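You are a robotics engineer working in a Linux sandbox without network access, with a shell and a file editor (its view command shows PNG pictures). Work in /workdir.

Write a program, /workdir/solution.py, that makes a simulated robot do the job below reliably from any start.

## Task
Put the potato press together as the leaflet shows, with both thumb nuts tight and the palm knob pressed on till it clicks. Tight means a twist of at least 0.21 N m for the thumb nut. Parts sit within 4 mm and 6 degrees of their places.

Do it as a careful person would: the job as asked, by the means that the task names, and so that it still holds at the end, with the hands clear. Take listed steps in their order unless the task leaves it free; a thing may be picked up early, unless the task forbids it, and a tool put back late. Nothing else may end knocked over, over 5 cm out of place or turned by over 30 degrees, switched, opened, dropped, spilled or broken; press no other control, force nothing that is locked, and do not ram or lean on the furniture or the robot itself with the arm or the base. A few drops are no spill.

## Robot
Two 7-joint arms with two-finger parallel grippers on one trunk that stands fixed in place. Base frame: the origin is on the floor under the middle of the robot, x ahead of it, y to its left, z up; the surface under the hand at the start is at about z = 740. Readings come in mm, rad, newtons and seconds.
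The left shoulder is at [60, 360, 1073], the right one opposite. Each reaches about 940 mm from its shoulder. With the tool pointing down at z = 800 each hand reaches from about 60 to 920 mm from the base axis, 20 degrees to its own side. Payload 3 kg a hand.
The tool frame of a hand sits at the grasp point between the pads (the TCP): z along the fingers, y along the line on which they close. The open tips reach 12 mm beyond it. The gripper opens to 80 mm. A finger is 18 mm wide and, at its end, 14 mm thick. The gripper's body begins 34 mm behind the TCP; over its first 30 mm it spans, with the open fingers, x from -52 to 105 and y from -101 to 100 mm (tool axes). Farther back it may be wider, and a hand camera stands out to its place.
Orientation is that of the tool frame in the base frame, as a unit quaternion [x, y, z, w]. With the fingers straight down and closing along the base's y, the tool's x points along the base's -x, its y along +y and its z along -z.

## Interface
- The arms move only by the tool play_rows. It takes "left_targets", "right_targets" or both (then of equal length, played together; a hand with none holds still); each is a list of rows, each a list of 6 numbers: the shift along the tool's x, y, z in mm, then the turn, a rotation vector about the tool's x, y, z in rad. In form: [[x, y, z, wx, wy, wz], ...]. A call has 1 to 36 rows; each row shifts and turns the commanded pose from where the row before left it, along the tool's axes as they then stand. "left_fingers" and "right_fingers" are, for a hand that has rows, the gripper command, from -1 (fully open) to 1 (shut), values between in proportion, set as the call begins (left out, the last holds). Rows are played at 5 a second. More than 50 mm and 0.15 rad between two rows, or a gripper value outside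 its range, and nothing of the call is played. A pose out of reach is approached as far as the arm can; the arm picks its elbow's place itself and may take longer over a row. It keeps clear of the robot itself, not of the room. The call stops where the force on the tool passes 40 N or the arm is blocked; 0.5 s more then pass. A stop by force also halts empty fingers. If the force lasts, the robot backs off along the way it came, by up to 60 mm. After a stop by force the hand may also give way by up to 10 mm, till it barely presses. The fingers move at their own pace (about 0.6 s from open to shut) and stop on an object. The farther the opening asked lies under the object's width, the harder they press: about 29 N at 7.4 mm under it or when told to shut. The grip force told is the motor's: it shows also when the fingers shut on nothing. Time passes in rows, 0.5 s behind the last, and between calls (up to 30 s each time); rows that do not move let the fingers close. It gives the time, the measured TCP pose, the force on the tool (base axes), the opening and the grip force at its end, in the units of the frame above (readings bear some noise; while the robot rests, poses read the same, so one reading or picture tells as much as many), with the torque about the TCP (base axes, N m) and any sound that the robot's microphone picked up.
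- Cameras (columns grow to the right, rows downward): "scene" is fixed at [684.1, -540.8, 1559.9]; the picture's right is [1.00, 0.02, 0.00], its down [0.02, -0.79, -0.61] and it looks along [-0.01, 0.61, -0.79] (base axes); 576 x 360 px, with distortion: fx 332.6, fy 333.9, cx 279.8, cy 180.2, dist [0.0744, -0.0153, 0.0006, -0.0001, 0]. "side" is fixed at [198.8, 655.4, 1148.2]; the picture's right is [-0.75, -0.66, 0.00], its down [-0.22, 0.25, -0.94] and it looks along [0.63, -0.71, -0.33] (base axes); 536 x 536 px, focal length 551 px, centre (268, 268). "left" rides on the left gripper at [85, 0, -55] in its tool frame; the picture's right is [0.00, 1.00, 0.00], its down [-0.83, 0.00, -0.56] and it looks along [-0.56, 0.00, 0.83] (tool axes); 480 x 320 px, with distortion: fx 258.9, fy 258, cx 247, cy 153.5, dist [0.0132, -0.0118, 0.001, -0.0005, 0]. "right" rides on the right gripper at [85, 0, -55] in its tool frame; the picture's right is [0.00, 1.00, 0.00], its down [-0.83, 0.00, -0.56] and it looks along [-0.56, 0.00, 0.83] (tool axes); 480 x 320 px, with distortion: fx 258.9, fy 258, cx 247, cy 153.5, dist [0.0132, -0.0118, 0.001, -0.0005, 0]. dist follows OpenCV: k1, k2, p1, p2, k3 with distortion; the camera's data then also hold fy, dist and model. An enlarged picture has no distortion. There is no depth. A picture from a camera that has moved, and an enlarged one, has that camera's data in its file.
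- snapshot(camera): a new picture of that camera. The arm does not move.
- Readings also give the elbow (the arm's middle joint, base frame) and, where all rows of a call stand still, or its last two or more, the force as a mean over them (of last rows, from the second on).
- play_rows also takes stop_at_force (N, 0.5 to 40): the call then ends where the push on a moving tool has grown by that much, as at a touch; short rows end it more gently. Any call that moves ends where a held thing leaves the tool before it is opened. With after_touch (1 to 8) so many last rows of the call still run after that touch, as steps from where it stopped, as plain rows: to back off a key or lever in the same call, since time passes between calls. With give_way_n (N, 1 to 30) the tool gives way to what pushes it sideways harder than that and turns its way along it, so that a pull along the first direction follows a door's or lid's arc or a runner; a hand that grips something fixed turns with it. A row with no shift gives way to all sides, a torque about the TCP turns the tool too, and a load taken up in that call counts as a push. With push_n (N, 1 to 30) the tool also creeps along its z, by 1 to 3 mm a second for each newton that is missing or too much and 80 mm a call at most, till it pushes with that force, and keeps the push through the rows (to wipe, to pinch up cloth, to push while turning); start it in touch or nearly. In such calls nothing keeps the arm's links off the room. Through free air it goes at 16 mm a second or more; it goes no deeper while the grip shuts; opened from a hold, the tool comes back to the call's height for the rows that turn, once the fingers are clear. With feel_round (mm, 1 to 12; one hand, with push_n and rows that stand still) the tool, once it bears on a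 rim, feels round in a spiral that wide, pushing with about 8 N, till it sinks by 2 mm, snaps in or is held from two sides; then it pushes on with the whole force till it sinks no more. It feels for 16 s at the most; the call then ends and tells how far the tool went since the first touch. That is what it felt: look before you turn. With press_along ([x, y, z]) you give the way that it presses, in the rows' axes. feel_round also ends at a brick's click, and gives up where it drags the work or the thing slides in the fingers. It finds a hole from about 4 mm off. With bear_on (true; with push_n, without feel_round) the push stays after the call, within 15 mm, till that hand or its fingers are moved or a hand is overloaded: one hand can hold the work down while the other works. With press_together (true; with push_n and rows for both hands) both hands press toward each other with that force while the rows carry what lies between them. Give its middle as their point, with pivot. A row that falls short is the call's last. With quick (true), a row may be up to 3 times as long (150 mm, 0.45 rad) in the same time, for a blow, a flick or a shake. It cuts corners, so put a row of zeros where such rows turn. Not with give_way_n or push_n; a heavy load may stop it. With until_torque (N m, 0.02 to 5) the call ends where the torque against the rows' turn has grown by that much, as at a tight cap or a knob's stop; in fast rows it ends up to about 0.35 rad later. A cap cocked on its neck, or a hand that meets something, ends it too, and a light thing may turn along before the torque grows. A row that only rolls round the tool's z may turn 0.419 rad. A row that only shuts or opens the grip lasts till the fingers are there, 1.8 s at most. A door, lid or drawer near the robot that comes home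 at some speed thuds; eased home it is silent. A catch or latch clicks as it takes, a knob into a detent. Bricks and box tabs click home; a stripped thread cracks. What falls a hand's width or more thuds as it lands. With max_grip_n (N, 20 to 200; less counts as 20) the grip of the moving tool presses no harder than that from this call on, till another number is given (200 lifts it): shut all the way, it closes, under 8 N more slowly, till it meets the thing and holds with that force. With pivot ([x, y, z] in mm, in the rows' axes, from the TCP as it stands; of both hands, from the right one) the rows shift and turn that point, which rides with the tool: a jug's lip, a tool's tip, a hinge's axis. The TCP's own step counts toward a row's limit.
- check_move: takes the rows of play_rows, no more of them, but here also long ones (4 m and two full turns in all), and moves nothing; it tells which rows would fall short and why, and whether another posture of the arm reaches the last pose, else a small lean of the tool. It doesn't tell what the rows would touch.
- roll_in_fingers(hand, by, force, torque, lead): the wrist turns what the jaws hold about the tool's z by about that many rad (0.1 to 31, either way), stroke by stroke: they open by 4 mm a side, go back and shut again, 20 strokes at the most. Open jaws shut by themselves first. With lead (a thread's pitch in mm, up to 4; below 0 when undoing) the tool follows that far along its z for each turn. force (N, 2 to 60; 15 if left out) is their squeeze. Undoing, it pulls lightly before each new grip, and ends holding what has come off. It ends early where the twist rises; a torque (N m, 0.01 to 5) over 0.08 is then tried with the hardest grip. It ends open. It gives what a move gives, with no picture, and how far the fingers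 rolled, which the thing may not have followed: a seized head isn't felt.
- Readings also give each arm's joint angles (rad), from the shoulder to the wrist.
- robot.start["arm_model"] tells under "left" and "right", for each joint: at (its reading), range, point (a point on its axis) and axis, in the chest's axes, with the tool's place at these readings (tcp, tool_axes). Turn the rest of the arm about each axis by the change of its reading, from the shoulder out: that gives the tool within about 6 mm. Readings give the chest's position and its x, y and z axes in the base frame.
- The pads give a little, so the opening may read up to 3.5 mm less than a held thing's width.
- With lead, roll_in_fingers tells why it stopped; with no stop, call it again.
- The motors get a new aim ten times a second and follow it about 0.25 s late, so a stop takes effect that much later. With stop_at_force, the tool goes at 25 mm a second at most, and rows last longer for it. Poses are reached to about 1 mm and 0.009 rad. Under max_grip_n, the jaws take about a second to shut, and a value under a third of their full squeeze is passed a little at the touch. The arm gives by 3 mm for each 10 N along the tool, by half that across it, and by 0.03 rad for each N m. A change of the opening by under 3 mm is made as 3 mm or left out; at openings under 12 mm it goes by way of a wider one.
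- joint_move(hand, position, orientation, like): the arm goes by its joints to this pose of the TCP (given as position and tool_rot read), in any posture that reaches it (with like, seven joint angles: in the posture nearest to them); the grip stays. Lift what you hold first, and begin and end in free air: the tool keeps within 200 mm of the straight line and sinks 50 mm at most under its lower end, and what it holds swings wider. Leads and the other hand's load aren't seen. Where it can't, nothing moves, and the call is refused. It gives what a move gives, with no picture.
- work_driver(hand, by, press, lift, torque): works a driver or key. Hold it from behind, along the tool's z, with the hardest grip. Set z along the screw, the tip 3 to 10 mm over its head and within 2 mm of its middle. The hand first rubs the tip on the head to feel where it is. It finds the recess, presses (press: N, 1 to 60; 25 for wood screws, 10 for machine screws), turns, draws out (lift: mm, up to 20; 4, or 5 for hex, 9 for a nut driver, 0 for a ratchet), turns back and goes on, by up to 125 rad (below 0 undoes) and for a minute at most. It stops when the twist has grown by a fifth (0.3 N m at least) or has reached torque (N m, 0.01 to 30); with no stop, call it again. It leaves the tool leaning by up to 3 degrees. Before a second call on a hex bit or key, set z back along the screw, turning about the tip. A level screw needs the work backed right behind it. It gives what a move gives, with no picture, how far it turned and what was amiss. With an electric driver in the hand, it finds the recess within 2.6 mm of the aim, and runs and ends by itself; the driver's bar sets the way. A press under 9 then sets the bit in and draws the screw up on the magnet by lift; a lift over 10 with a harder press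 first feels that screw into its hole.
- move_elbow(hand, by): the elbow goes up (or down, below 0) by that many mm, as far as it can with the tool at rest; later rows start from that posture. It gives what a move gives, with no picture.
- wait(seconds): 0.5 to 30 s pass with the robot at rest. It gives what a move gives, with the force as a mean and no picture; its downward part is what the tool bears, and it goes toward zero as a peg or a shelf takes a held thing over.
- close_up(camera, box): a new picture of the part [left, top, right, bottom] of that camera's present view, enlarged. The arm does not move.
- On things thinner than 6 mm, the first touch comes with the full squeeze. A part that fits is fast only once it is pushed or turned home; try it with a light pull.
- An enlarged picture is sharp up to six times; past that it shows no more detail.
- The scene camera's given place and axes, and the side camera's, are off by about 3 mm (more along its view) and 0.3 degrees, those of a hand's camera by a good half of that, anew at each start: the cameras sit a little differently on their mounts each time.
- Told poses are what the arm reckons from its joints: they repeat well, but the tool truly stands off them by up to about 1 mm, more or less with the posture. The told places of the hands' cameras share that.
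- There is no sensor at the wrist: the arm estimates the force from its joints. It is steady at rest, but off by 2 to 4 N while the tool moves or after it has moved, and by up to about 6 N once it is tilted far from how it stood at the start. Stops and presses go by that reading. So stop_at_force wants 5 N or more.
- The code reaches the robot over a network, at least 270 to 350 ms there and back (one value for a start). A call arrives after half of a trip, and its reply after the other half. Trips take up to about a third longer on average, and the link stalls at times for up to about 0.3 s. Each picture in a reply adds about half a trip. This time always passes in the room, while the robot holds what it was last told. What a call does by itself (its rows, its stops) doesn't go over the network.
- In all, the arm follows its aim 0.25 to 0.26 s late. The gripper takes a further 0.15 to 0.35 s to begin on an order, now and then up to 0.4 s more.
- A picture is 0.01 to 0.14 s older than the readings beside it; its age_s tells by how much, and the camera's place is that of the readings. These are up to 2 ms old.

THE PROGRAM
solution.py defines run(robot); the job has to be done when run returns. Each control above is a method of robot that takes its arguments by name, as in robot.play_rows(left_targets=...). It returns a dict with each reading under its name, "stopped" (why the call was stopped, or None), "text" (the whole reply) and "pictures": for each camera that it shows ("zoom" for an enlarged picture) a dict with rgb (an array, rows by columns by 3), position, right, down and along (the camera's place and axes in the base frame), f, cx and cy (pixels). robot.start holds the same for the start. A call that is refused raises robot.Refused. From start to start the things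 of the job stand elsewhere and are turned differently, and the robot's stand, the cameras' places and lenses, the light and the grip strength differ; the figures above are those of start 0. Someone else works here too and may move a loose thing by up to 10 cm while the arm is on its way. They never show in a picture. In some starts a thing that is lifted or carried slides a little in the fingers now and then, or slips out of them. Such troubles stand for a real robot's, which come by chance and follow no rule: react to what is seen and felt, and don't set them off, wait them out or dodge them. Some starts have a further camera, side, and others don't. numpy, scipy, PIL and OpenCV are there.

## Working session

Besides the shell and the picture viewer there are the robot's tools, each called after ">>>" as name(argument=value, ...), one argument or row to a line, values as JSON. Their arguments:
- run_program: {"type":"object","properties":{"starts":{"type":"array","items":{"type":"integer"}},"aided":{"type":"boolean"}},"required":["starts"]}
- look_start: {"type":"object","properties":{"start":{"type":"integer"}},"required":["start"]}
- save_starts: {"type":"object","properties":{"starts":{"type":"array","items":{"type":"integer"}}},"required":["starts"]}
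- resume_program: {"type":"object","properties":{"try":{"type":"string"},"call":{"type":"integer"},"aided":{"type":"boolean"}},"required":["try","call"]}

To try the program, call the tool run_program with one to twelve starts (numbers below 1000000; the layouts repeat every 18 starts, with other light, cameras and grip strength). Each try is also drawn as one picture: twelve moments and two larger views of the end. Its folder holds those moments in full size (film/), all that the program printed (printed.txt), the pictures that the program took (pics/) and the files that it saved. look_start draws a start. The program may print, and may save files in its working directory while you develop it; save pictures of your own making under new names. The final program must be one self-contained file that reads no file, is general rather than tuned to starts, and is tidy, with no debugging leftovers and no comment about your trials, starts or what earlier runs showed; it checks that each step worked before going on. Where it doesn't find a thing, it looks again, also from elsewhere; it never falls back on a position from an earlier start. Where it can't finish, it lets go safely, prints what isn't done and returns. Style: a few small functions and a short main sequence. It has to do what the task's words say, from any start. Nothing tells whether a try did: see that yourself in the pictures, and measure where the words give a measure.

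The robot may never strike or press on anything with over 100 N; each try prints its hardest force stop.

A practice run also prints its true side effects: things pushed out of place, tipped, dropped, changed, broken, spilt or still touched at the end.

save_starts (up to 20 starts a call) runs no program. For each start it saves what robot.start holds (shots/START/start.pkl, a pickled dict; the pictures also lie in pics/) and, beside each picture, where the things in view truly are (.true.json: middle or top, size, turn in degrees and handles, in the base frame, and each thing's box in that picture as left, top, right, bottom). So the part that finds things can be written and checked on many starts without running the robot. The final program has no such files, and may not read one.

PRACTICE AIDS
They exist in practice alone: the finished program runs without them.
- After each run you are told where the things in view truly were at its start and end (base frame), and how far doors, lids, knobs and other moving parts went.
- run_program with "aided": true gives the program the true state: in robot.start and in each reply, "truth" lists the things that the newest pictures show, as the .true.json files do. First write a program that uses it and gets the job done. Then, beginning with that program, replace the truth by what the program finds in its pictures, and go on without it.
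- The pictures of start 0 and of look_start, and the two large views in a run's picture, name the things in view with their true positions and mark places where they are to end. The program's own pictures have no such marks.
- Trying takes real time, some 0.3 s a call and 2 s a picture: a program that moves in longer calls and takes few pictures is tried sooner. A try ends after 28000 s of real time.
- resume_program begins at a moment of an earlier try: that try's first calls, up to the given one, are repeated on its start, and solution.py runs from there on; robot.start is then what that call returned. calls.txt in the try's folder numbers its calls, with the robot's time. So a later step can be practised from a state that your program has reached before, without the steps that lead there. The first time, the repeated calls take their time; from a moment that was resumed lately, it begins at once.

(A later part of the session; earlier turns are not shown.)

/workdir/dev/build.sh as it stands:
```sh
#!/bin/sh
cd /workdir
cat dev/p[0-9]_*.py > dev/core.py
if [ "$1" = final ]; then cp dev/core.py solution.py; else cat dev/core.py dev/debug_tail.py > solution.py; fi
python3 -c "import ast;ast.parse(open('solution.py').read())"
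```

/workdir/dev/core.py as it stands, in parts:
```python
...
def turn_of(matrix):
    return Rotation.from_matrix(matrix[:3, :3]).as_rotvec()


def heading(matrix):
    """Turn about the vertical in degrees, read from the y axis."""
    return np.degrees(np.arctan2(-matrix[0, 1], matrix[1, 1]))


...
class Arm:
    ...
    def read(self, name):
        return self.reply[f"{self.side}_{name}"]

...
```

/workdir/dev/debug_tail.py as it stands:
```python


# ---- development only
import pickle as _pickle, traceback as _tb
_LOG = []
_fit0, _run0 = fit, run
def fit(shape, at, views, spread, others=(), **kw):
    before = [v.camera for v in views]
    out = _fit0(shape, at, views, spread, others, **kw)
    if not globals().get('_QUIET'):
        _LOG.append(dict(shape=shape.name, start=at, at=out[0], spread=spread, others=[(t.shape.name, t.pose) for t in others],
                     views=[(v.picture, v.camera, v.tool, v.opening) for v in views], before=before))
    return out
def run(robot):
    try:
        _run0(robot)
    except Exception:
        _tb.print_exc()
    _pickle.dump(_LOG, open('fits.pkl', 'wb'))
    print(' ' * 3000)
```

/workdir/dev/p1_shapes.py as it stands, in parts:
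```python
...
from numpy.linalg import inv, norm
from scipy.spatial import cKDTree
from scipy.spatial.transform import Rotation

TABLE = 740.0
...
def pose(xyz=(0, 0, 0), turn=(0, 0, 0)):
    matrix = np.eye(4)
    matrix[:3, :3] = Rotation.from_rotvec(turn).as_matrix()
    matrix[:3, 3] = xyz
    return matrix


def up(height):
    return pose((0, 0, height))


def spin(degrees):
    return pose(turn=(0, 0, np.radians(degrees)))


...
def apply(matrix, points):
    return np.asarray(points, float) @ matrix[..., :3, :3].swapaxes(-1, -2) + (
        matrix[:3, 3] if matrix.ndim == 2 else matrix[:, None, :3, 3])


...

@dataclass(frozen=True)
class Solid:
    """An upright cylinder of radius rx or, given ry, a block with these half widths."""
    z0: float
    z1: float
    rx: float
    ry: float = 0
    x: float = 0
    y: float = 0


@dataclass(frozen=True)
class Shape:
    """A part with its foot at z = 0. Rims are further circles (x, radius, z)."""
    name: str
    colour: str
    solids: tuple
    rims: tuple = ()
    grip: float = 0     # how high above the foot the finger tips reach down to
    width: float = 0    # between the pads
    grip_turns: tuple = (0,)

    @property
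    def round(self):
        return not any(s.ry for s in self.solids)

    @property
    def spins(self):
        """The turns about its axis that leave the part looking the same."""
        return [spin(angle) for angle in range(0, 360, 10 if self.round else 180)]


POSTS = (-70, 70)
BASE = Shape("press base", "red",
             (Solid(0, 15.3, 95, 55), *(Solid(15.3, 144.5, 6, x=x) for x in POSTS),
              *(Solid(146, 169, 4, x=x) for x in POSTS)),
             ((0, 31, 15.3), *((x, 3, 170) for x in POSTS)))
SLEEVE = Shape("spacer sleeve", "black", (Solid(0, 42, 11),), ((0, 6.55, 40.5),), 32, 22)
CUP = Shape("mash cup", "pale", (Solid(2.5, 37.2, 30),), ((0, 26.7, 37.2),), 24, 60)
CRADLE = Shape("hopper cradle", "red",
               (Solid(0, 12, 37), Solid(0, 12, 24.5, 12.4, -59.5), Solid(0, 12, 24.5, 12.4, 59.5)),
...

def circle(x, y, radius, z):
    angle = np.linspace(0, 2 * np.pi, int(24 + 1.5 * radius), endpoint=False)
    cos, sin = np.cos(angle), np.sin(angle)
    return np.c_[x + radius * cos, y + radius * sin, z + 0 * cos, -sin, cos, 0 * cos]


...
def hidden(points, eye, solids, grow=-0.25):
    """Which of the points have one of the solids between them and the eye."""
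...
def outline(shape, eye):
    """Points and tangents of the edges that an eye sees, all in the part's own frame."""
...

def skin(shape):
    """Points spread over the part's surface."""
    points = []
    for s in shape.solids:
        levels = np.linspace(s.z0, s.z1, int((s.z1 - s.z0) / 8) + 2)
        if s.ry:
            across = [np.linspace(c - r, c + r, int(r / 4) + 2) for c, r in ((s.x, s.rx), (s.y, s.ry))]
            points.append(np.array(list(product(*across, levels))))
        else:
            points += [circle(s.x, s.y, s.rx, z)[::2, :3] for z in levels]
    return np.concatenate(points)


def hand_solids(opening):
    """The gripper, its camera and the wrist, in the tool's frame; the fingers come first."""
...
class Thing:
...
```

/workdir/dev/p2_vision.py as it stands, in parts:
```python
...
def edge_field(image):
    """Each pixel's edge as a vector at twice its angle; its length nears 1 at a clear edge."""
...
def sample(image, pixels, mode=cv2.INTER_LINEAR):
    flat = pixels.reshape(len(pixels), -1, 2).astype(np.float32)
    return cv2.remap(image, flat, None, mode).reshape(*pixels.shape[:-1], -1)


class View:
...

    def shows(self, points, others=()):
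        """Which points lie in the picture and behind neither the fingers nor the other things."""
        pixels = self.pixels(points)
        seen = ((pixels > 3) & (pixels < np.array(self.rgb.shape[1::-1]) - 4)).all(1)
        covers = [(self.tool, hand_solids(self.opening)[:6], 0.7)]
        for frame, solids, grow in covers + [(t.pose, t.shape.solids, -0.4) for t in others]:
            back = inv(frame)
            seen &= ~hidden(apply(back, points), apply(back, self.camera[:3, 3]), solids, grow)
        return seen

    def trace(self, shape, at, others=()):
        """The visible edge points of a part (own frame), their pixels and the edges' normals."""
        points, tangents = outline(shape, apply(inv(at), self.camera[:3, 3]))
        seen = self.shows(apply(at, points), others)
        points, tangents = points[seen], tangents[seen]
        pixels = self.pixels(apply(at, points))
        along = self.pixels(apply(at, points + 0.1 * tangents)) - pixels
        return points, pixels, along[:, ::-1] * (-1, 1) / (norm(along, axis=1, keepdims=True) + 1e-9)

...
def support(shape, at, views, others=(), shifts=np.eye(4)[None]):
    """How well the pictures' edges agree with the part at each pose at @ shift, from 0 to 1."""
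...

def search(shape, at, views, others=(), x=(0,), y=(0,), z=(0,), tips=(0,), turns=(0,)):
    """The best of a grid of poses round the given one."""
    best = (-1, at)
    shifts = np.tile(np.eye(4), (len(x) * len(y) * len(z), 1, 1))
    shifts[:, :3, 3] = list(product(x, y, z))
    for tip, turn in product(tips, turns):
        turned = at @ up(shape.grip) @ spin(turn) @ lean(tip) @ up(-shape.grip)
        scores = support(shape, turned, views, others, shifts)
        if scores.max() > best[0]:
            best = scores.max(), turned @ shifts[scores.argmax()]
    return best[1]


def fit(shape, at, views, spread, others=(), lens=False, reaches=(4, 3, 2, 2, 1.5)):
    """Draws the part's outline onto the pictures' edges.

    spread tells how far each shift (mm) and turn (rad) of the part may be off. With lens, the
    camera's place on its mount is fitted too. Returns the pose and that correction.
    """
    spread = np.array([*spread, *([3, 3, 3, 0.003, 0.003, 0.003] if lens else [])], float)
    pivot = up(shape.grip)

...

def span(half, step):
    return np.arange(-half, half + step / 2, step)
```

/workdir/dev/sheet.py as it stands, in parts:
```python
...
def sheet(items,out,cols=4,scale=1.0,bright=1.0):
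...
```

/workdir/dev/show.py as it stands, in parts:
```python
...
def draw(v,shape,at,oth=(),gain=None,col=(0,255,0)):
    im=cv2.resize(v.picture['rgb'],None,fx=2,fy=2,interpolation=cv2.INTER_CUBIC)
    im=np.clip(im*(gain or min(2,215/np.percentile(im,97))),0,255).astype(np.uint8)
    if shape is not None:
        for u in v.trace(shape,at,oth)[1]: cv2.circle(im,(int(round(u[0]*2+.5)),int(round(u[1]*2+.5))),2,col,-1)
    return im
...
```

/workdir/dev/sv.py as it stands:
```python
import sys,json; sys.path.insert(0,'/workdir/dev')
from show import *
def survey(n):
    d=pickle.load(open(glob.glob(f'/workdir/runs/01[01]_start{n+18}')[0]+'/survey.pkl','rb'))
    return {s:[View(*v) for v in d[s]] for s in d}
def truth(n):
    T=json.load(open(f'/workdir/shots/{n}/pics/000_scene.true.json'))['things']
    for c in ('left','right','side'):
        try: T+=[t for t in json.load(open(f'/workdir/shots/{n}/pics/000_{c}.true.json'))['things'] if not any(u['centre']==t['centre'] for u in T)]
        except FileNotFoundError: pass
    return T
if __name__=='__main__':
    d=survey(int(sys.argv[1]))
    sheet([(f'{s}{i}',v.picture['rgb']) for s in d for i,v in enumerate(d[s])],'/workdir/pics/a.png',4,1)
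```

View /workdir/pics/a.png

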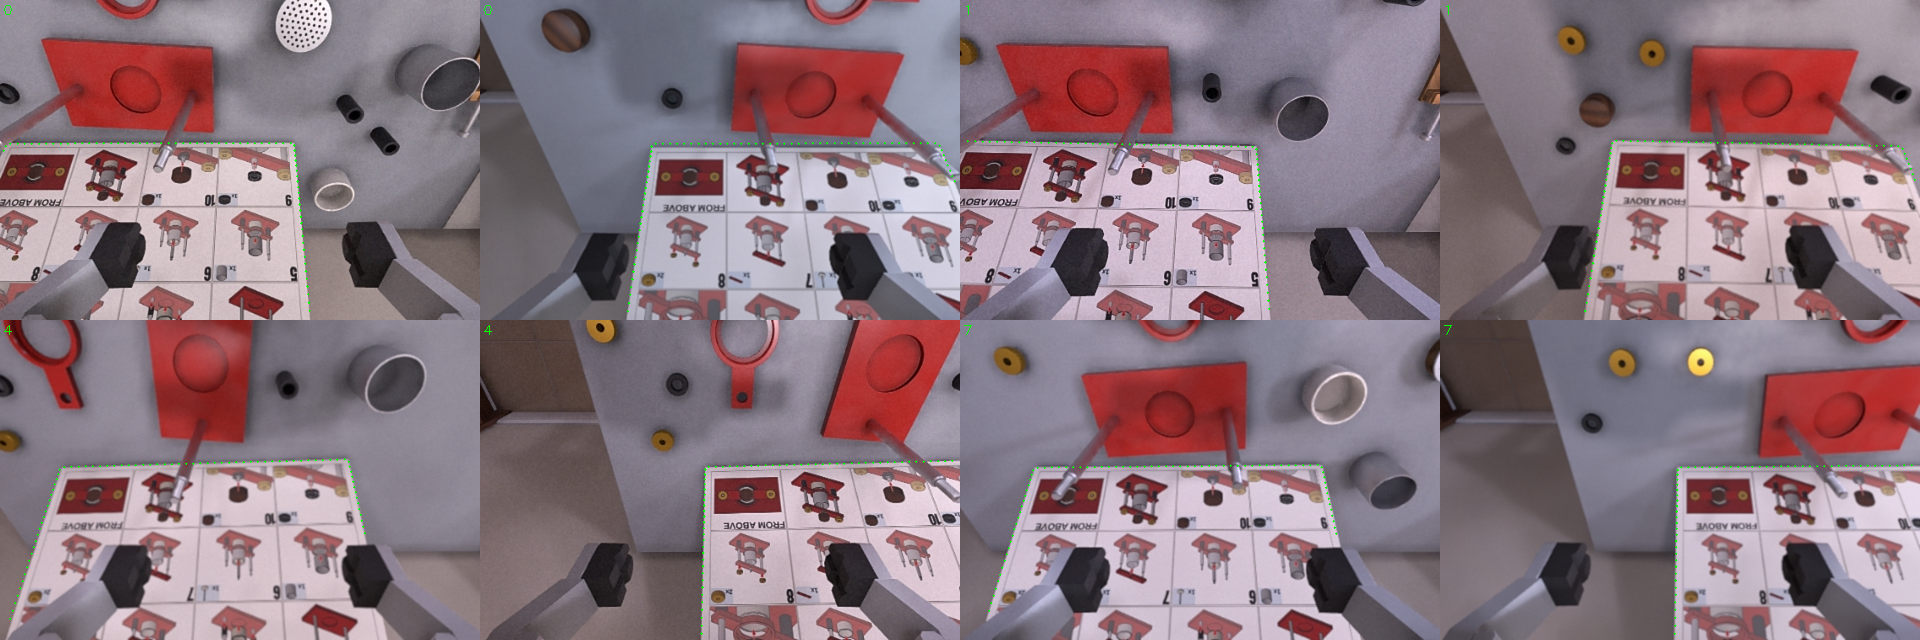

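```bash
cd /workdir; cp -r dev dev_old1; python3 - <<'EOF'
s=open('dev/p1_shapes.py').read()
a=s.index('@dataclass(frozen=True)\nclass Shape:'); b=s.index('def circle(')
s=s[:a]+'''@dataclass(frozen=True)
class Shape:
    """A part with its foot at z = 0."""
    name: str
    solids: tuple
    rims: tuple = ()    # further circular edges, as (x, radius, z)
    face: float = 0     # the height of the level face by which it is found
    grip: float = 0     # how high above the foot the finger tips reach down to
    width: float = 0    # between the pads
    squeeze: float = 80     # how far under that width the jaws are told to go
    grip_turns: tuple = (0,)

    @property
    def round(self):
        return not any(s.ry for s in self.solids)

    @property
    def spins(self):
        """The turns about its axis that leave the part looking the same."""
        return [spin(angle) for angle in range(0, 360, 10 if self.round else 180)]


POSTS = (-70, 70)
BASE = Shape("press base",
             (Solid(0, 15.3, 95, 55), *(Solid(15.3, 144.5, 6, x=x) for x in POSTS),
              *(Solid(146, 169, 4, x=x) for x in POSTS)),
             ((0, 31, 15.3), *((x, 3, 170) for x in POSTS)), face=15.3)
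SLEEVE = Shape("spacer sleeve", (Solid(0, 42, 11),), ((0, 6.55, 40.5),), face=41.5, grip=30, width=22)
CUP = Shape("mash cup", (Solid(2.5, 37.2, 30),), ((0, 26.7, 37.2),), face=37.2, grip=22, width=60)
CRADLE = Shape("hopper cradle",
               (Solid(0, 12, 37), Solid(0, 12, 24.5, 12.4, -59.5), Solid(0, 12, 24.5, 12.4, 59.5)),
               ((0, 32, 12), *((x, 7.2, 12) for x in POSTS)), face=12, grip=1.5, width=74, grip_turns=(40, -40))
DISC = Shape("ricing disc", (Solid(0.4, 1.9, 29.6),), face=1.9, grip=-2.5, width=59)
TUBE = Shape("hopper tube", (Solid(0, 59.5, 29.9),), ((0, 27.9, 60),), face=60, grip=42, width=60)
PLUNGER = Shape("press plunger", (Solid(0, 10, 26), Solid(10, 101.5, 6), Solid(103, 114.2, 4)),
                ((0, 3.2, 115),), face=10, grip=82, width=12)
BRIDGE = Shape("bridge bar", (Solid(0, 12, 86, 14),), ((0, 7, 12), *((x, 4.5, 12) for x in POSTS)),
               face=12, grip=1.5, width=28)
NUT = Shape("thumb nut", (Solid(4.3, 15.2, 14), Solid(0, 4.3, 8)), ((0, 4.3, 15.2),), face=15.2, grip=3, width=30)
RING = Shape("buffer ring", (Solid(0.5, 8.5, 13),), ((0, 6.75, 7.6),), face=8.3, grip=1.5, width=26, squeeze=2.5)
KNOB = Shape("palm knob", (Solid(1.7, 17.5, 21),), ((0, 19.45, 22.4),), face=22.4, grip=5, width=42)
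REST = Shape("disc rest", (Solid(0, 20, 25),), face=20)
LEAFLET = Shape("leaflet", (Solid(-1, 0, 210, 148, y=148),))


def rests(shape):
    """The ways in which a thing may stand on the table."""
    if shape is LEAFLET:
        return [pose((0, 0, 5), (np.radians(60), 0, 0))]
    return [up(REST.face), up(0)] if shape is DISC else [up(0)]


'''+s[b:]
s=s.replace("from scipy.spatial import cKDTree\n","from scipy.ndimage import maximum_filter\nfrom scipy.spatial import cKDTree\n")
s=s.rstrip()+'''

    @property
    def points(self):
        return apply(self.pose, skin(self.shape))

    def covers(self, other):
        """Whether, seen from above, it lies over some of the other's core."""
        core = apply(other.pose, 0.8 * skin(other.shape)) * (1, 1, 0)
        back = inv(self.pose)
        return hidden(apply(back, core), apply(back, self.pose[:3, 3] + (0, 0, 1e6)), self.shape.solids).any()
'''
open('dev/p1_shapes.py','w').write(s)

s=open('dev/p2_vision.py').read()
a=s.index('def search('); b=s.index('def fit(')
s=s[:a]+'''def search(shape, at, views, ranges, others):
    """The best pose in a grid round the given one; ranges are x, y, z (mm), tip and turn (rad)."""
    step = 3 * min(norm(view.camera[:3, 3] - at[:3, 3]) / view.picture["f"] for view in views)
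    size = np.abs(skin(shape) - (0, 0, shape.grip)).max()
    x, y, z, tips, turns = (np.linspace(-half, half, 2 * min(round(half / stride), 20) + 1) * (half > stride / 2)
                            for half, stride in zip(ranges, (step, step, step, 2 * step / size, step / size)))
    shifts = np.tile(np.eye(4), (len(x) * len(y) * len(z), 1, 1))
    shifts[:, :3, 3] = list(product(x, y, z))
    best = (-1, at)
    for tip, turn in product(tips, turns[:1] * 0 if shape.round else turns):
        turned = at @ up(shape.grip) @ pose(turn=(0, tip, turn)) @ up(-shape.grip)
        scores = support(shape, turned, views, others, shifts)
        if scores.max() > best[0]:
            best = scores.max(), turned @ shifts[scores.argmax()]
    return best[1]


'''+s[b:]
a=s.index('def span(')
s=s[:a]+'''def locate(shape, at, views, ranges, spread, others=()):
    """A part's pose near the given one, and how well the pictures support it."""
    at = fit(shape, search(shape, at, views, ranges, others), views, spread, others)[0]
    return at, support(shape, at, views, others)[0]


CELL = 1.5
GRID = np.dstack(np.meshgrid(np.arange(470, 1020, CELL), np.arange(-420, 560, CELL)))
ON_TABLE = (5, 5, 0.01, 1e-4, 1e-4, 0.1)


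def plan_field(views, height):
    """The mean edge field of the pictures, laid onto a level plane over the table."""
    grid = np.dstack([GRID, np.full(GRID.shape[:2], TABLE + height)])
    total, count = 0, 0.5
    for view in views:
        pixels = view.pixels(grid)
        seen = view.frames(pixels)[..., None]
        total, count = total + edge_field(sample(view.rgb, pixels)) * seen, count + seen
    return (total / count).astype(np.float32)


def guesses(shape, rest, views, number=6):
    """The poses on the table at which the pictures best show the edges of a thing's level face."""
    height = apply(rest, (0, 0, shape.face))[2]
    points, tangents = outline(shape, apply(inv(rest), (0, 0, 1e4)))
    level = np.abs(apply(rest, points)[:, 2] - height) < 2
    field, half = plan_field(views, height), int(norm(points[level, :2], axis=1).max() / CELL) + 2
    turns = (0,) if shape.round else range(-130, -50) if shape is LEAFLET else range(0, 180, 2)
    scores = []
    for turn in turns:
        placed = spin(turn) @ rest
        cells = np.round(apply(placed, points[level])[:, 1::-1] / CELL).astype(int) + half
        tx, ty, _ = placed[:3, :3] @ tangents[level].T
        kernel = np.zeros((2 * half + 1, 2 * half + 1, 2), np.float32)
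        np.add.at(kernel, tuple(cells.T), np.c_[ty * ty - tx * tx, -2 * tx * ty])
        scores.append(sum(cv2.filter2D(field[..., k], -1, kernel[..., k], borderType=cv2.BORDER_CONSTANT)
                          for k in (0, 1)))
    best, which = np.max(scores, 0), np.argmax(scores, 0)
    peaks = sorted(map(tuple, np.argwhere(best == maximum_filter(best, max(15, half)))), key=lambda c: -best[c])
    return [pose((*GRID[cell], TABLE)) @ spin(turns[which[cell]]) @ rest for cell in peaks[:number]]


def find(wanted, views, known):
    """As many of the wanted shapes as the pictures show on the table, beside the known things."""
    finds = []
    for shape in dict.fromkeys(wanted):
        ranges, spread = ((30, 3, 0, 0, 0), (10, 3, 3, 0.01, 0.01, 0.01)) if shape is LEAFLET else (
            (7, 7, 0, 0, 0.02), ON_TABLE)
        for rest in rests(shape):
            finds += [(shape, *locate(shape, at, views, ranges, spread, known)) for at in guesses(shape, rest, views)]
    found = []
    for shape, at, score in sorted(finds, key=lambda entry: -entry[2]):
        thing = Thing(shape, at)
        missing = wanted.count(shape) > sum(t.shape is shape for t in found)
        if missing and score > 0.4 and not any(thing.covers(t) or t.covers(thing) for t in known + found):
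            found.append(thing)
            thing.score = score  # dbg
    return found
'''
s=s.replace('''        pixels = self.pixels(points)
        seen = ((pixels > 3) & (pixels < np.array(self.rgb.shape[1::-1]) - 4)).all(1)
''','''        seen = self.frames(self.pixels(points))
''')
s=s.replace('''    def shows(self''','''    def frames(self, pixels):
        return ((pixels > 3) & (pixels < np.array(self.rgb.shape[1::-1]) - 4)).all(-1)

    def shows(self''')
open('dev/p2_vision.py','w').write(s)
EOF
dev/build.sh; cat > dev/det.py <<'EOF'
import sys,time; sys.path.insert(0,'/workdir/dev')
from sv import *
for n in map(int,sys.argv[1:]):
    d=survey(n); T=truth(n); t0=time.time()
    for side in d:
        base=find([BASE],d[side][:4],[])[0]
        base.pose,lens=fit(BASE,base.pose,d[side],ON_TABLE,lens=True,reaches=(8,6,4,3,2,2,1.5))
    vs=d['left']+d['right']
    got=find([LEAFLET,SLEEVE,SLEEVE,CUP,CRADLE,DISC,TUBE,PLUNGER,BRIDGE,NUT,NUT,RING,KNOB],vs,[base])
    pickle.dump([(t.shape.name,t.pose) for t in [base]+got],open(f'/workdir/dev/layout{n}.pkl','wb'))
    print(n,len(got),' '.join(f"{g.shape.name.split()[-1]} {g.score*100:.0f}/"+(f"{min(norm(g.pose[:2,3]-t['centre'][:2]) for t in T if t['name']==g.shape.name):.0f}" if g.shape is not LEAFLET else f"{g.pose[:2,3].round()}") for g in got),f'{time.time()-t0:.0f}s')
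EOF
export OMP_NUM_THREADS=1; (python3 dev/det.py 0 1 2 3 4 5 6 7 8 > /tmp/a.txt & python3 dev/det.py 9 10 11 12 13 14 15 16 17 > /tmp/b.txt; wait); cat /tmp/a.txt /tmp/b.txt
```

```text
0 13 bar 89/2 leaflet 84/[838. -21.] cradle 80/2 nut 80/1 nut 79/1 sleeve 78/2 disc 78/2 sleeve 76/2 knob 75/1 ring 72/1 tube 69/1 plunger 65/1 cup 56/2 24s
1 13 leaflet 95/[834. -19.] disc 92/1 bar 91/1 nut 87/1 sleeve 87/1 nut 84/1 cradle 84/1 sleeve 80/1 knob 77/0 cup 75/1 tube 73/1 ring 71/1 plunger 65/0 23s
2 12 bar 88/1 disc 86/2 leaflet 85/[839. -21.] nut 81/1 sleeve 81/1 cradle 80/1 nut 79/0 knob 76/1 ring 71/2 cup 70/1 sleeve 70/2 tube 61/2 23s
3 13 leaflet 95/[843. -19.] bar 93/0 nut 88/0 sleeve 85/2 cradle 84/1 nut 83/1 disc 83/1 knob 81/1 cup 79/0 tube 77/1 ring 77/1 sleeve 61/2 plunger 56/1 24s
4 12 leaflet 95/[833.  57.] sleeve 86/2 sleeve 85/1 disc 83/445 bar 82/2 knob 80/1 nut 79/1 ring 74/0 nut 73/1 tube 72/1 cup 65/1 plunger 57/1 24s
5 13 leaflet 92/[840. -21.] disc 91/1 bar 84/1 cradle 84/1 cup 78/1 knob 77/1 sleeve 76/1 nut 76/2 ring 75/1 tube 74/1 nut 69/1 sleeve 65/1 plunger 57/1 24s
6 13 leaflet 94/[839. -21.] bar 93/0 disc 87/0 nut 85/0 cradle 84/1 sleeve 83/0 nut 81/0 knob 80/0 sleeve 77/0 ring 77/1 tube 72/0 cup 69/0 plunger 63/0 24s
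7 13 leaflet 96/[839.  76.] bar 94/0 sleeve 90/1 nut 87/0 sleeve 86/1 disc 83/1 cradle 83/0 nut 83/1 knob 80/1 tube 76/1 cup 74/0 ring 73/1 plunger 58/0 24s
8 13 leaflet 94/[840. -20.] disc 94/0 bar 92/1 sleeve 86/0 sleeve 84/0 cradle 84/1 nut 82/2 nut 80/2 knob 79/0 ring 78/1 tube 75/1 cup 74/1 plunger 58/0 24s
9 13 leaflet 91/[845.   3.] bar 90/1 sleeve 84/0 knob 83/1 nut 83/1 cradle 82/1 disc 80/0 nut 77/1 cup 74/0 sleeve 73/1 ring 69/1 tube 65/1 plunger 56/0 24s
10 13 leaflet 95/[840. -17.] bar 90/1 sleeve 88/1 disc 88/1 cradle 86/1 sleeve 83/1 nut 80/2 cup 78/0 knob 77/2 ring 75/1 tube 72/1 nut 67/1 plunger 64/1 23s
11 13 disc 95/1 bar 91/1 leaflet 90/[837.  61.] sleeve 85/1 sleeve 85/1 nut 83/2 cradle 82/1 nut 81/2 cup 79/1 knob 75/2 tube 69/0 ring 69/2 plunger 67/1 23s
12 13 leaflet 96/[842. -42.] disc 94/1 bar 92/1 sleeve 86/1 cradle 83/1 nut 83/1 knob 83/1 sleeve 82/1 nut 81/1 cup 77/1 ring 73/1 tube 71/1 plunger 54/1 23s
13 13 leaflet 96/[840. -20.] disc 95/1 bar 94/1 nut 84/1 cradle 83/0 nut 81/1 sleeve 81/1 knob 80/0 cup 79/1 ring 78/0 tube 74/1 sleeve 69/1 plunger 61/1 23s
14 13 leaflet 91/[839. -20.] disc 88/2 bar 86/2 sleeve 80/1 sleeve 80/1 cradle 80/2 nut 80/1 knob 77/1 nut 75/2 cup 69/2 tube 68/1 ring 66/2 plunger 54/1 25s
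15 13 leaflet 95/[839. -21.] bar 94/0 sleeve 90/1 sleeve 90/1 disc 85/1 nut 84/1 cradle 84/1 nut 83/1 ring 80/1 knob 80/1 cup 74/1 tube 72/1 plunger 61/1 24s
16 13 leaflet 97/[827.   9.] bar 93/0 sleeve 88/0 nut 88/0 sleeve 86/0 nut 84/0 cradle 84/1 disc 84/1 cup 82/1 ring 76/0 knob 76/1 tube 72/1 plunger 63/0 24s
17 13 bar 93/1 disc 93/1 leaflet 93/[839.  28.] nut 84/2 cradle 83/1 knob 82/2 sleeve 79/0 nut 78/2 cup 75/1 ring 73/2 sleeve 72/0 tube 72/1 plunger 50/0 24s
```

```bash
cd /workdir; cat > dev/tmp.py <<'EOF'
import sys,time; sys.path.insert(0,'/workdir/dev')
from sv import *
for n in (0,2,14,12):
  for reaches in ((8,6,4,3,2,2,1.5),(8,6,5,4,4,3,3,3,2,2,2,2,1.5,1.5)):
    d=survey(n); T=truth(n); s=''
    for side in d:
        base=find([BASE],d[side][:4],[])[0]
        base.pose,lens=fit(BASE,base.pose,d[side],ON_TABLE,lens=True,reaches=reaches)
        s+=f"{side} {base.pose[:2,3].round(1)} {heading(base.pose):.2f} {lens[:3,3].round(1)} {(turn_of(lens)*1e3).round(1)} {support(BASE,base.pose,d[side])[0]:.3f} "
    print(n,s)
  if n==2:
    vs=d['left']+d['right']
    t=next(t for t in T if t['name']==PLUNGER.name); at=pose((*t['centre'][:2],740))
    print(t['centre'],support(PLUNGER,at,vs,[base]))
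    for g in guesses(PLUNGER,up(0),vs):
        a=search(PLUNGER,g,vs,(7,7,0,0,0),[base]); b,sc=locate(PLUNGER,g,vs,(7,7,0,0,0),ON_TABLE,[base])
        print(g[:2,3],a[:2,3].round(1),support(PLUNGER,a,vs,[base]),b[:2,3].round(1),sc)
    sheet([(str(i),draw(v,PLUNGER,at)) for i,v in enumerate(vs[:8])],'/workdir/pics/a.png',4,1)
EOF
python3 dev/tmp.py
```

```text
0 right [756.8 -17.8] 86.83 [-1.2 -1.3  0.8] [-0.4  1.8 -0.7] 0.700 left [755.  -16.9] 86.83 [1.2 1.2 0.2] [-1.7 -0.   2.1] 0.719 
0 right [756.8 -17.8] 86.83 [-1.2 -1.3  0.8] [-0.4  1.8 -0.6] 0.700 left [755.  -16.9] 86.82 [1.2 1.2 0.2] [-1.8 -0.1  2.1] 0.719 
2 right [764.4 -66.7] 87.12 [-0.   1.3 -1.3] [ 3.2 -1.5 -0.9] 0.674 left [765.2 -66.6] 87.14 [-0.3  2.7  2.6] [ 3.2 -1.4  3.5] 0.723 
2 right [764.4 -66.7] 87.12 [-0.   1.3 -1.3] [ 3.2 -1.4 -0.9] 0.674 left [765.2 -66.7] 87.12 [-0.4  2.7  2.6] [ 3.  -1.2  3.6] 0.721 
[865.0, 259.0, 797.0] [0.32516584]
[644.  -9.] [644.   -5.5] [0.23521841] [643.3  -5.3] 0.22911160558938887
[ 734. -306.] [ 737.5 -306. ] [0.1988947] [ 739.7 -306.4] 0.1838456513499047
[558.5 -28.5] [558.5 -28.5] [0.07305499] [557.7 -29.8] 0.07074871407523814
[ 552.5 -168. ] [ 552.5 -168. ] [0.10917702] [ 550.9 -169.9] 0.08590201571662388
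[767. -66.] [774. -59.] [-0.05718112] [772.8 -59.7] -0.04740291928128432
[ 704.  -214.5] [ 704. -218.] [0.09480419] [ 703.8 -219.9] 0.08943851976479218
14 right [764.6  -3.6] 91.22 [ 1.4 -1.3 -1.4] [ 0.4 -3.2  2.3] 0.689 left [764.3  -5.2] 91.16 [-0.1 -2.8 -3.6] [ 0.4 -3.4 -0.5] 0.685 
14 right [764.6  -3.6] 91.22 [ 1.3 -1.3 -1.3] [ 0.5 -3.1  2.4] 0.688 left [764.3  -5.2] 91.16 [-0.1 -2.8 -3.6] [ 0.3 -3.4 -0.5] 0.685 
12 right [765.6 -19.3] 89.94 [-0.1  0.8 -0.4] [ 4.  -1.7  1. ] 0.712 left [765.4 -19.8] 90.06 [-1.3 -1.2 -0.3] [-1.3  0.4 -1.2] 0.690 
12 right [765.6 -19.3] 89.94 [-0.1  0.8 -0.4] [ 4.  -1.7  1. ] 0.712 left [765.4 -19.8] 90.05 [-1.3 -1.2 -0.3] [-1.3  0.3 -1.2] 0.690 
```

View /workdir/pics/a.png

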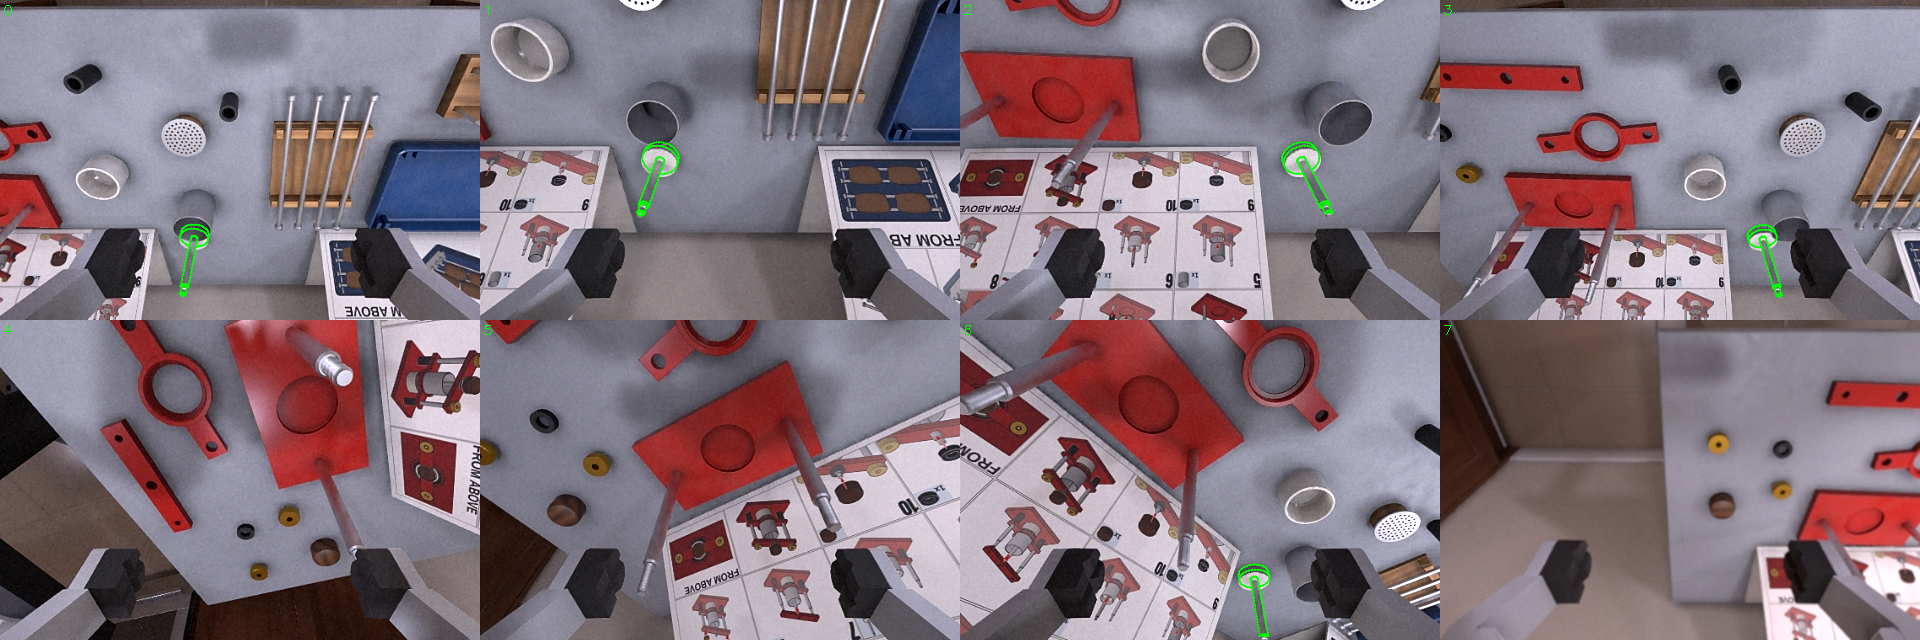

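```bash
cd /workdir; python3 - <<'EOF'
s=open('dev/p2_vision.py').read()
s=s.replace('''    def trace(self''','''    def open_pixels(self, others):
        """A mask that is 0 on the picture's border, the fingers and the other things, and 1 elsewhere."""
        mask = np.zeros(self.rgb.shape[:2], np.float32)
        mask[2:-2, 2:-2] = 1
        for frame, solids in self.covers(others):
            for solid in solids:
                points = apply(frame, skin((solid,)))
                pixels = self.pixels(points[apply(inv(self.camera), points)[:, 2] > 20])
                if len(pixels):
                    cv2.fillConvexPoly(mask, cv2.convexHull(pixels.round().astype(np.int32)), 0)
        return cv2.erode(mask, np.ones((3, 3)))

    def trace(self''')
a=s.index("    def frames(self"); b=s.index("    def open_pixels")
s=s[:a]+'''    def covers(self, others):
        return [(self.tool, hand_solids(self.opening)[:6])] + [(t.pose, t.shape.solids) for t in others]

    def shows(self, points, others=()):
        """Which points lie in the picture and behind neither the fingers nor the other things."""
        pixels = self.pixels(points)
        seen = ((pixels > 3) & (pixels < np.array(self.rgb.shape[1::-1]) - 4)).all(1)
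        for frame, solids in self.covers(others):
            back = inv(frame)
            seen &= ~hidden(apply(back, points), apply(back, self.camera[:3, 3]), solids,
                            0.7 if frame is self.tool else -0.4)
        return seen

'''+s[b:]
a=s.index("def plan_field(")
s=s[:a]+'''def plan_field(views, masks, height):
    """The mean edge field of the pictures, laid onto a level plane over the table."""
    grid = np.dstack([GRID, np.full(GRID.shape[:2], TABLE + height)])
    total, count = 0, 0.5
    for view, mask in zip(views, masks):
        pixels = view.pixels(grid)
        seen = sample(mask, pixels)
        total, count = total + edge_field(sample(view.rgb, pixels)) * seen, count + seen
    return total / count


def guesses(shape, rest, views, masks, number=5):
    """The poses on the table at which the pictures best show the edges of a thing's level face."""
    height = apply(rest, (0, 0, shape.face))[2]
    points, tangents = outline(shape, apply(inv(rest), (0, 0, 1e4)))
    level = np.abs(apply(rest, points)[:, 2] - height) < 2
    field, half = plan_field(views, masks, height), int(norm(points[level, :2], axis=1).max() / CELL) + 2
    turns = (0,) if shape.round else range(-130, -50) if shape is LEAFLET else range(0, 180, 2)
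    scores = []
    for turn in turns:
        placed = spin(turn) @ rest
        cells = np.round(apply(placed, points[level])[:, 1::-1] / CELL).astype(int) + half
        tx, ty, _ = placed[:3, :3] @ tangents[level].T
        kernel = np.zeros((2 * half + 1, 2 * half + 1, 2), np.float32)
        np.add.at(kernel, tuple(cells.T), np.c_[ty * ty - tx * tx, -2 * tx * ty])
        scores.append(sum(cv2.filter2D(field[..., k], -1, kernel[..., k], borderType=cv2.BORDER_CONSTANT)
                          for k in (0, 1)))
    best, which = np.max(scores, 0), np.argmax(scores, 0)
    peaks = sorted(map(tuple, np.argwhere(best == maximum_filter(best, max(15, half)))), key=lambda c: -best[c])
    return [pose((*GRID[cell], TABLE)) @ spin(turns[which[cell]]) @ rest for cell in peaks[:number]]


def find(wanted, views, known, least):
    """As many of the wanted shapes as the pictures show on the table, beside the known things."""
    finds, masks = [], [view.open_pixels(known) for view in views]
    for shape in dict.fromkeys(wanted):
        ranges, spread = (7, 7, 0, 0, 0.02), ON_TABLE
        if shape is LEAFLET:
            ranges, spread = (30, 3, 0, 0, 0), (10, 3, 3, 0.01, 0.01, 0.01)
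        finds += [(shape, *locate(shape, at, views, ranges, spread, known))
                  for rest in rests(shape) for at in guesses(shape, rest, views, masks)]
    found = []
    for shape, at, score in sorted(finds, key=lambda entry: -entry[2]):
        thing = Thing(shape, at)
        missing = wanted.count(shape) > sum(t.shape is shape for t in found)
        if missing and score > least and not any(thing.covers(t) or t.covers(thing) for t in known + found):
            found.append(thing)
            thing.score = score  # dbg
    return found
'''
s=s.replace("skin(shape)","skin(shape.solids)")
open('dev/p2_vision.py','w').write(s)
s=open('dev/p1_shapes.py').read()
s=s.replace('''def skin(shape):
    """Points spread over the part's surface."""
    points = []
    for s in shape.solids:''','''def skin(solids):
    """Points spread over the solids' surface."""
    points = []
    for s in solids:''').replace("skin(self.shape)","skin(self.shape.solids)").replace("skin(other.shape)","skin(other.shape.solids)")
open('dev/p1_shapes.py','w').write(s)
s=open('dev/det.py').read()
s=s.replace("find([BASE],d[side][:4],[])","find([BASE],d[side][:4],[],0.4)")
s=s.replace("    got=find([LEAFLET,SLEEVE,SLEEVE,CUP,CRADLE,DISC,TUBE,PLUNGER,BRIDGE,NUT,NUT,RING,KNOB],vs,[base])\n",'''    want=[LEAFLET,SLEEVE,SLEEVE,CUP,CRADLE,DISC,TUBE,PLUNGER,BRIDGE,NUT,NUT,RING,KNOB]
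    got=find([w for w in want if w not in (DISC,RING,PLUNGER)],vs,[base],0.6)
    for g in got: want.remove(g.shape)
    got+=find(want,vs,[base]+got,0.4)
''')
open('dev/det.py','w').write(s)
EOF
dev/build.sh
export OMP_NUM_THREADS=1; (python3 dev/det.py 0 1 2 3 4 5 6 7 8 > /tmp/a.txt & python3 dev/det.py 9 10 11 12 13 14 15 16 17 > /tmp/b.txt; wait); cat /tmp/a.txt /tmp/b.txt | awk '{printf "%s %s", $1,$2; for(i=NF-10;i<=NF;i++) printf " %s",$i; print ""}'; grep -E '/[3-9]|/[0-9][0-9]' /tmp/a.txt /tmp/b.txt
```

```text
0 13 tube 69/1 disc 78/2 ring 72/1 cup 69/2 plunger 65/1 25s
1 13 cup 75/1 tube 73/1 disc 92/1 ring 71/1 plunger 65/0 22s
2 13 sleeve 70/2 tube 61/2 disc 86/2 ring 71/2 plunger 53/1 23s
3 13 tube 77/1 sleeve 61/2 disc 83/1 ring 77/1 plunger 56/1 24s
4 13 tube 72/1 cup 65/1 disc 83/1 ring 74/0 plunger 57/1 22s
5 13 nut 69/1 sleeve 65/1 disc 91/1 ring 75/1 plunger 57/1 22s
6 13 tube 72/0 cup 69/0 disc 87/0 ring 77/1 plunger 63/0 23s
7 13 tube 76/1 cup 74/0 disc 83/1 ring 73/1 plunger 58/0 22s
8 13 tube 75/1 cup 74/1 disc 94/0 ring 78/1 plunger 58/0 22s
9 13 sleeve 73/1 tube 65/1 disc 80/0 ring 69/1 plunger 56/0 24s
10 13 tube 72/1 nut 67/1 disc 88/1 ring 75/1 plunger 64/1 24s
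11 13 knob 75/2 tube 69/0 disc 95/1 ring 69/2 plunger 67/1 23s
12 13 cup 77/1 tube 71/1 disc 94/1 ring 73/1 plunger 54/1 22s
13 13 tube 74/1 sleeve 69/1 disc 95/1 ring 78/0 plunger 61/1 22s
14 13 cup 69/2 tube 69/1 disc 88/2 ring 65/2 plunger 54/1 24s
15 13 cup 74/1 tube 72/1 disc 85/1 ring 80/1 plunger 61/1 24s
16 13 knob 76/1 tube 72/1 disc 84/1 ring 76/0 plunger 63/0 23s
17 13 sleeve 72/0 tube 72/1 disc 93/1 ring 73/2 plunger 50/0 21s
```

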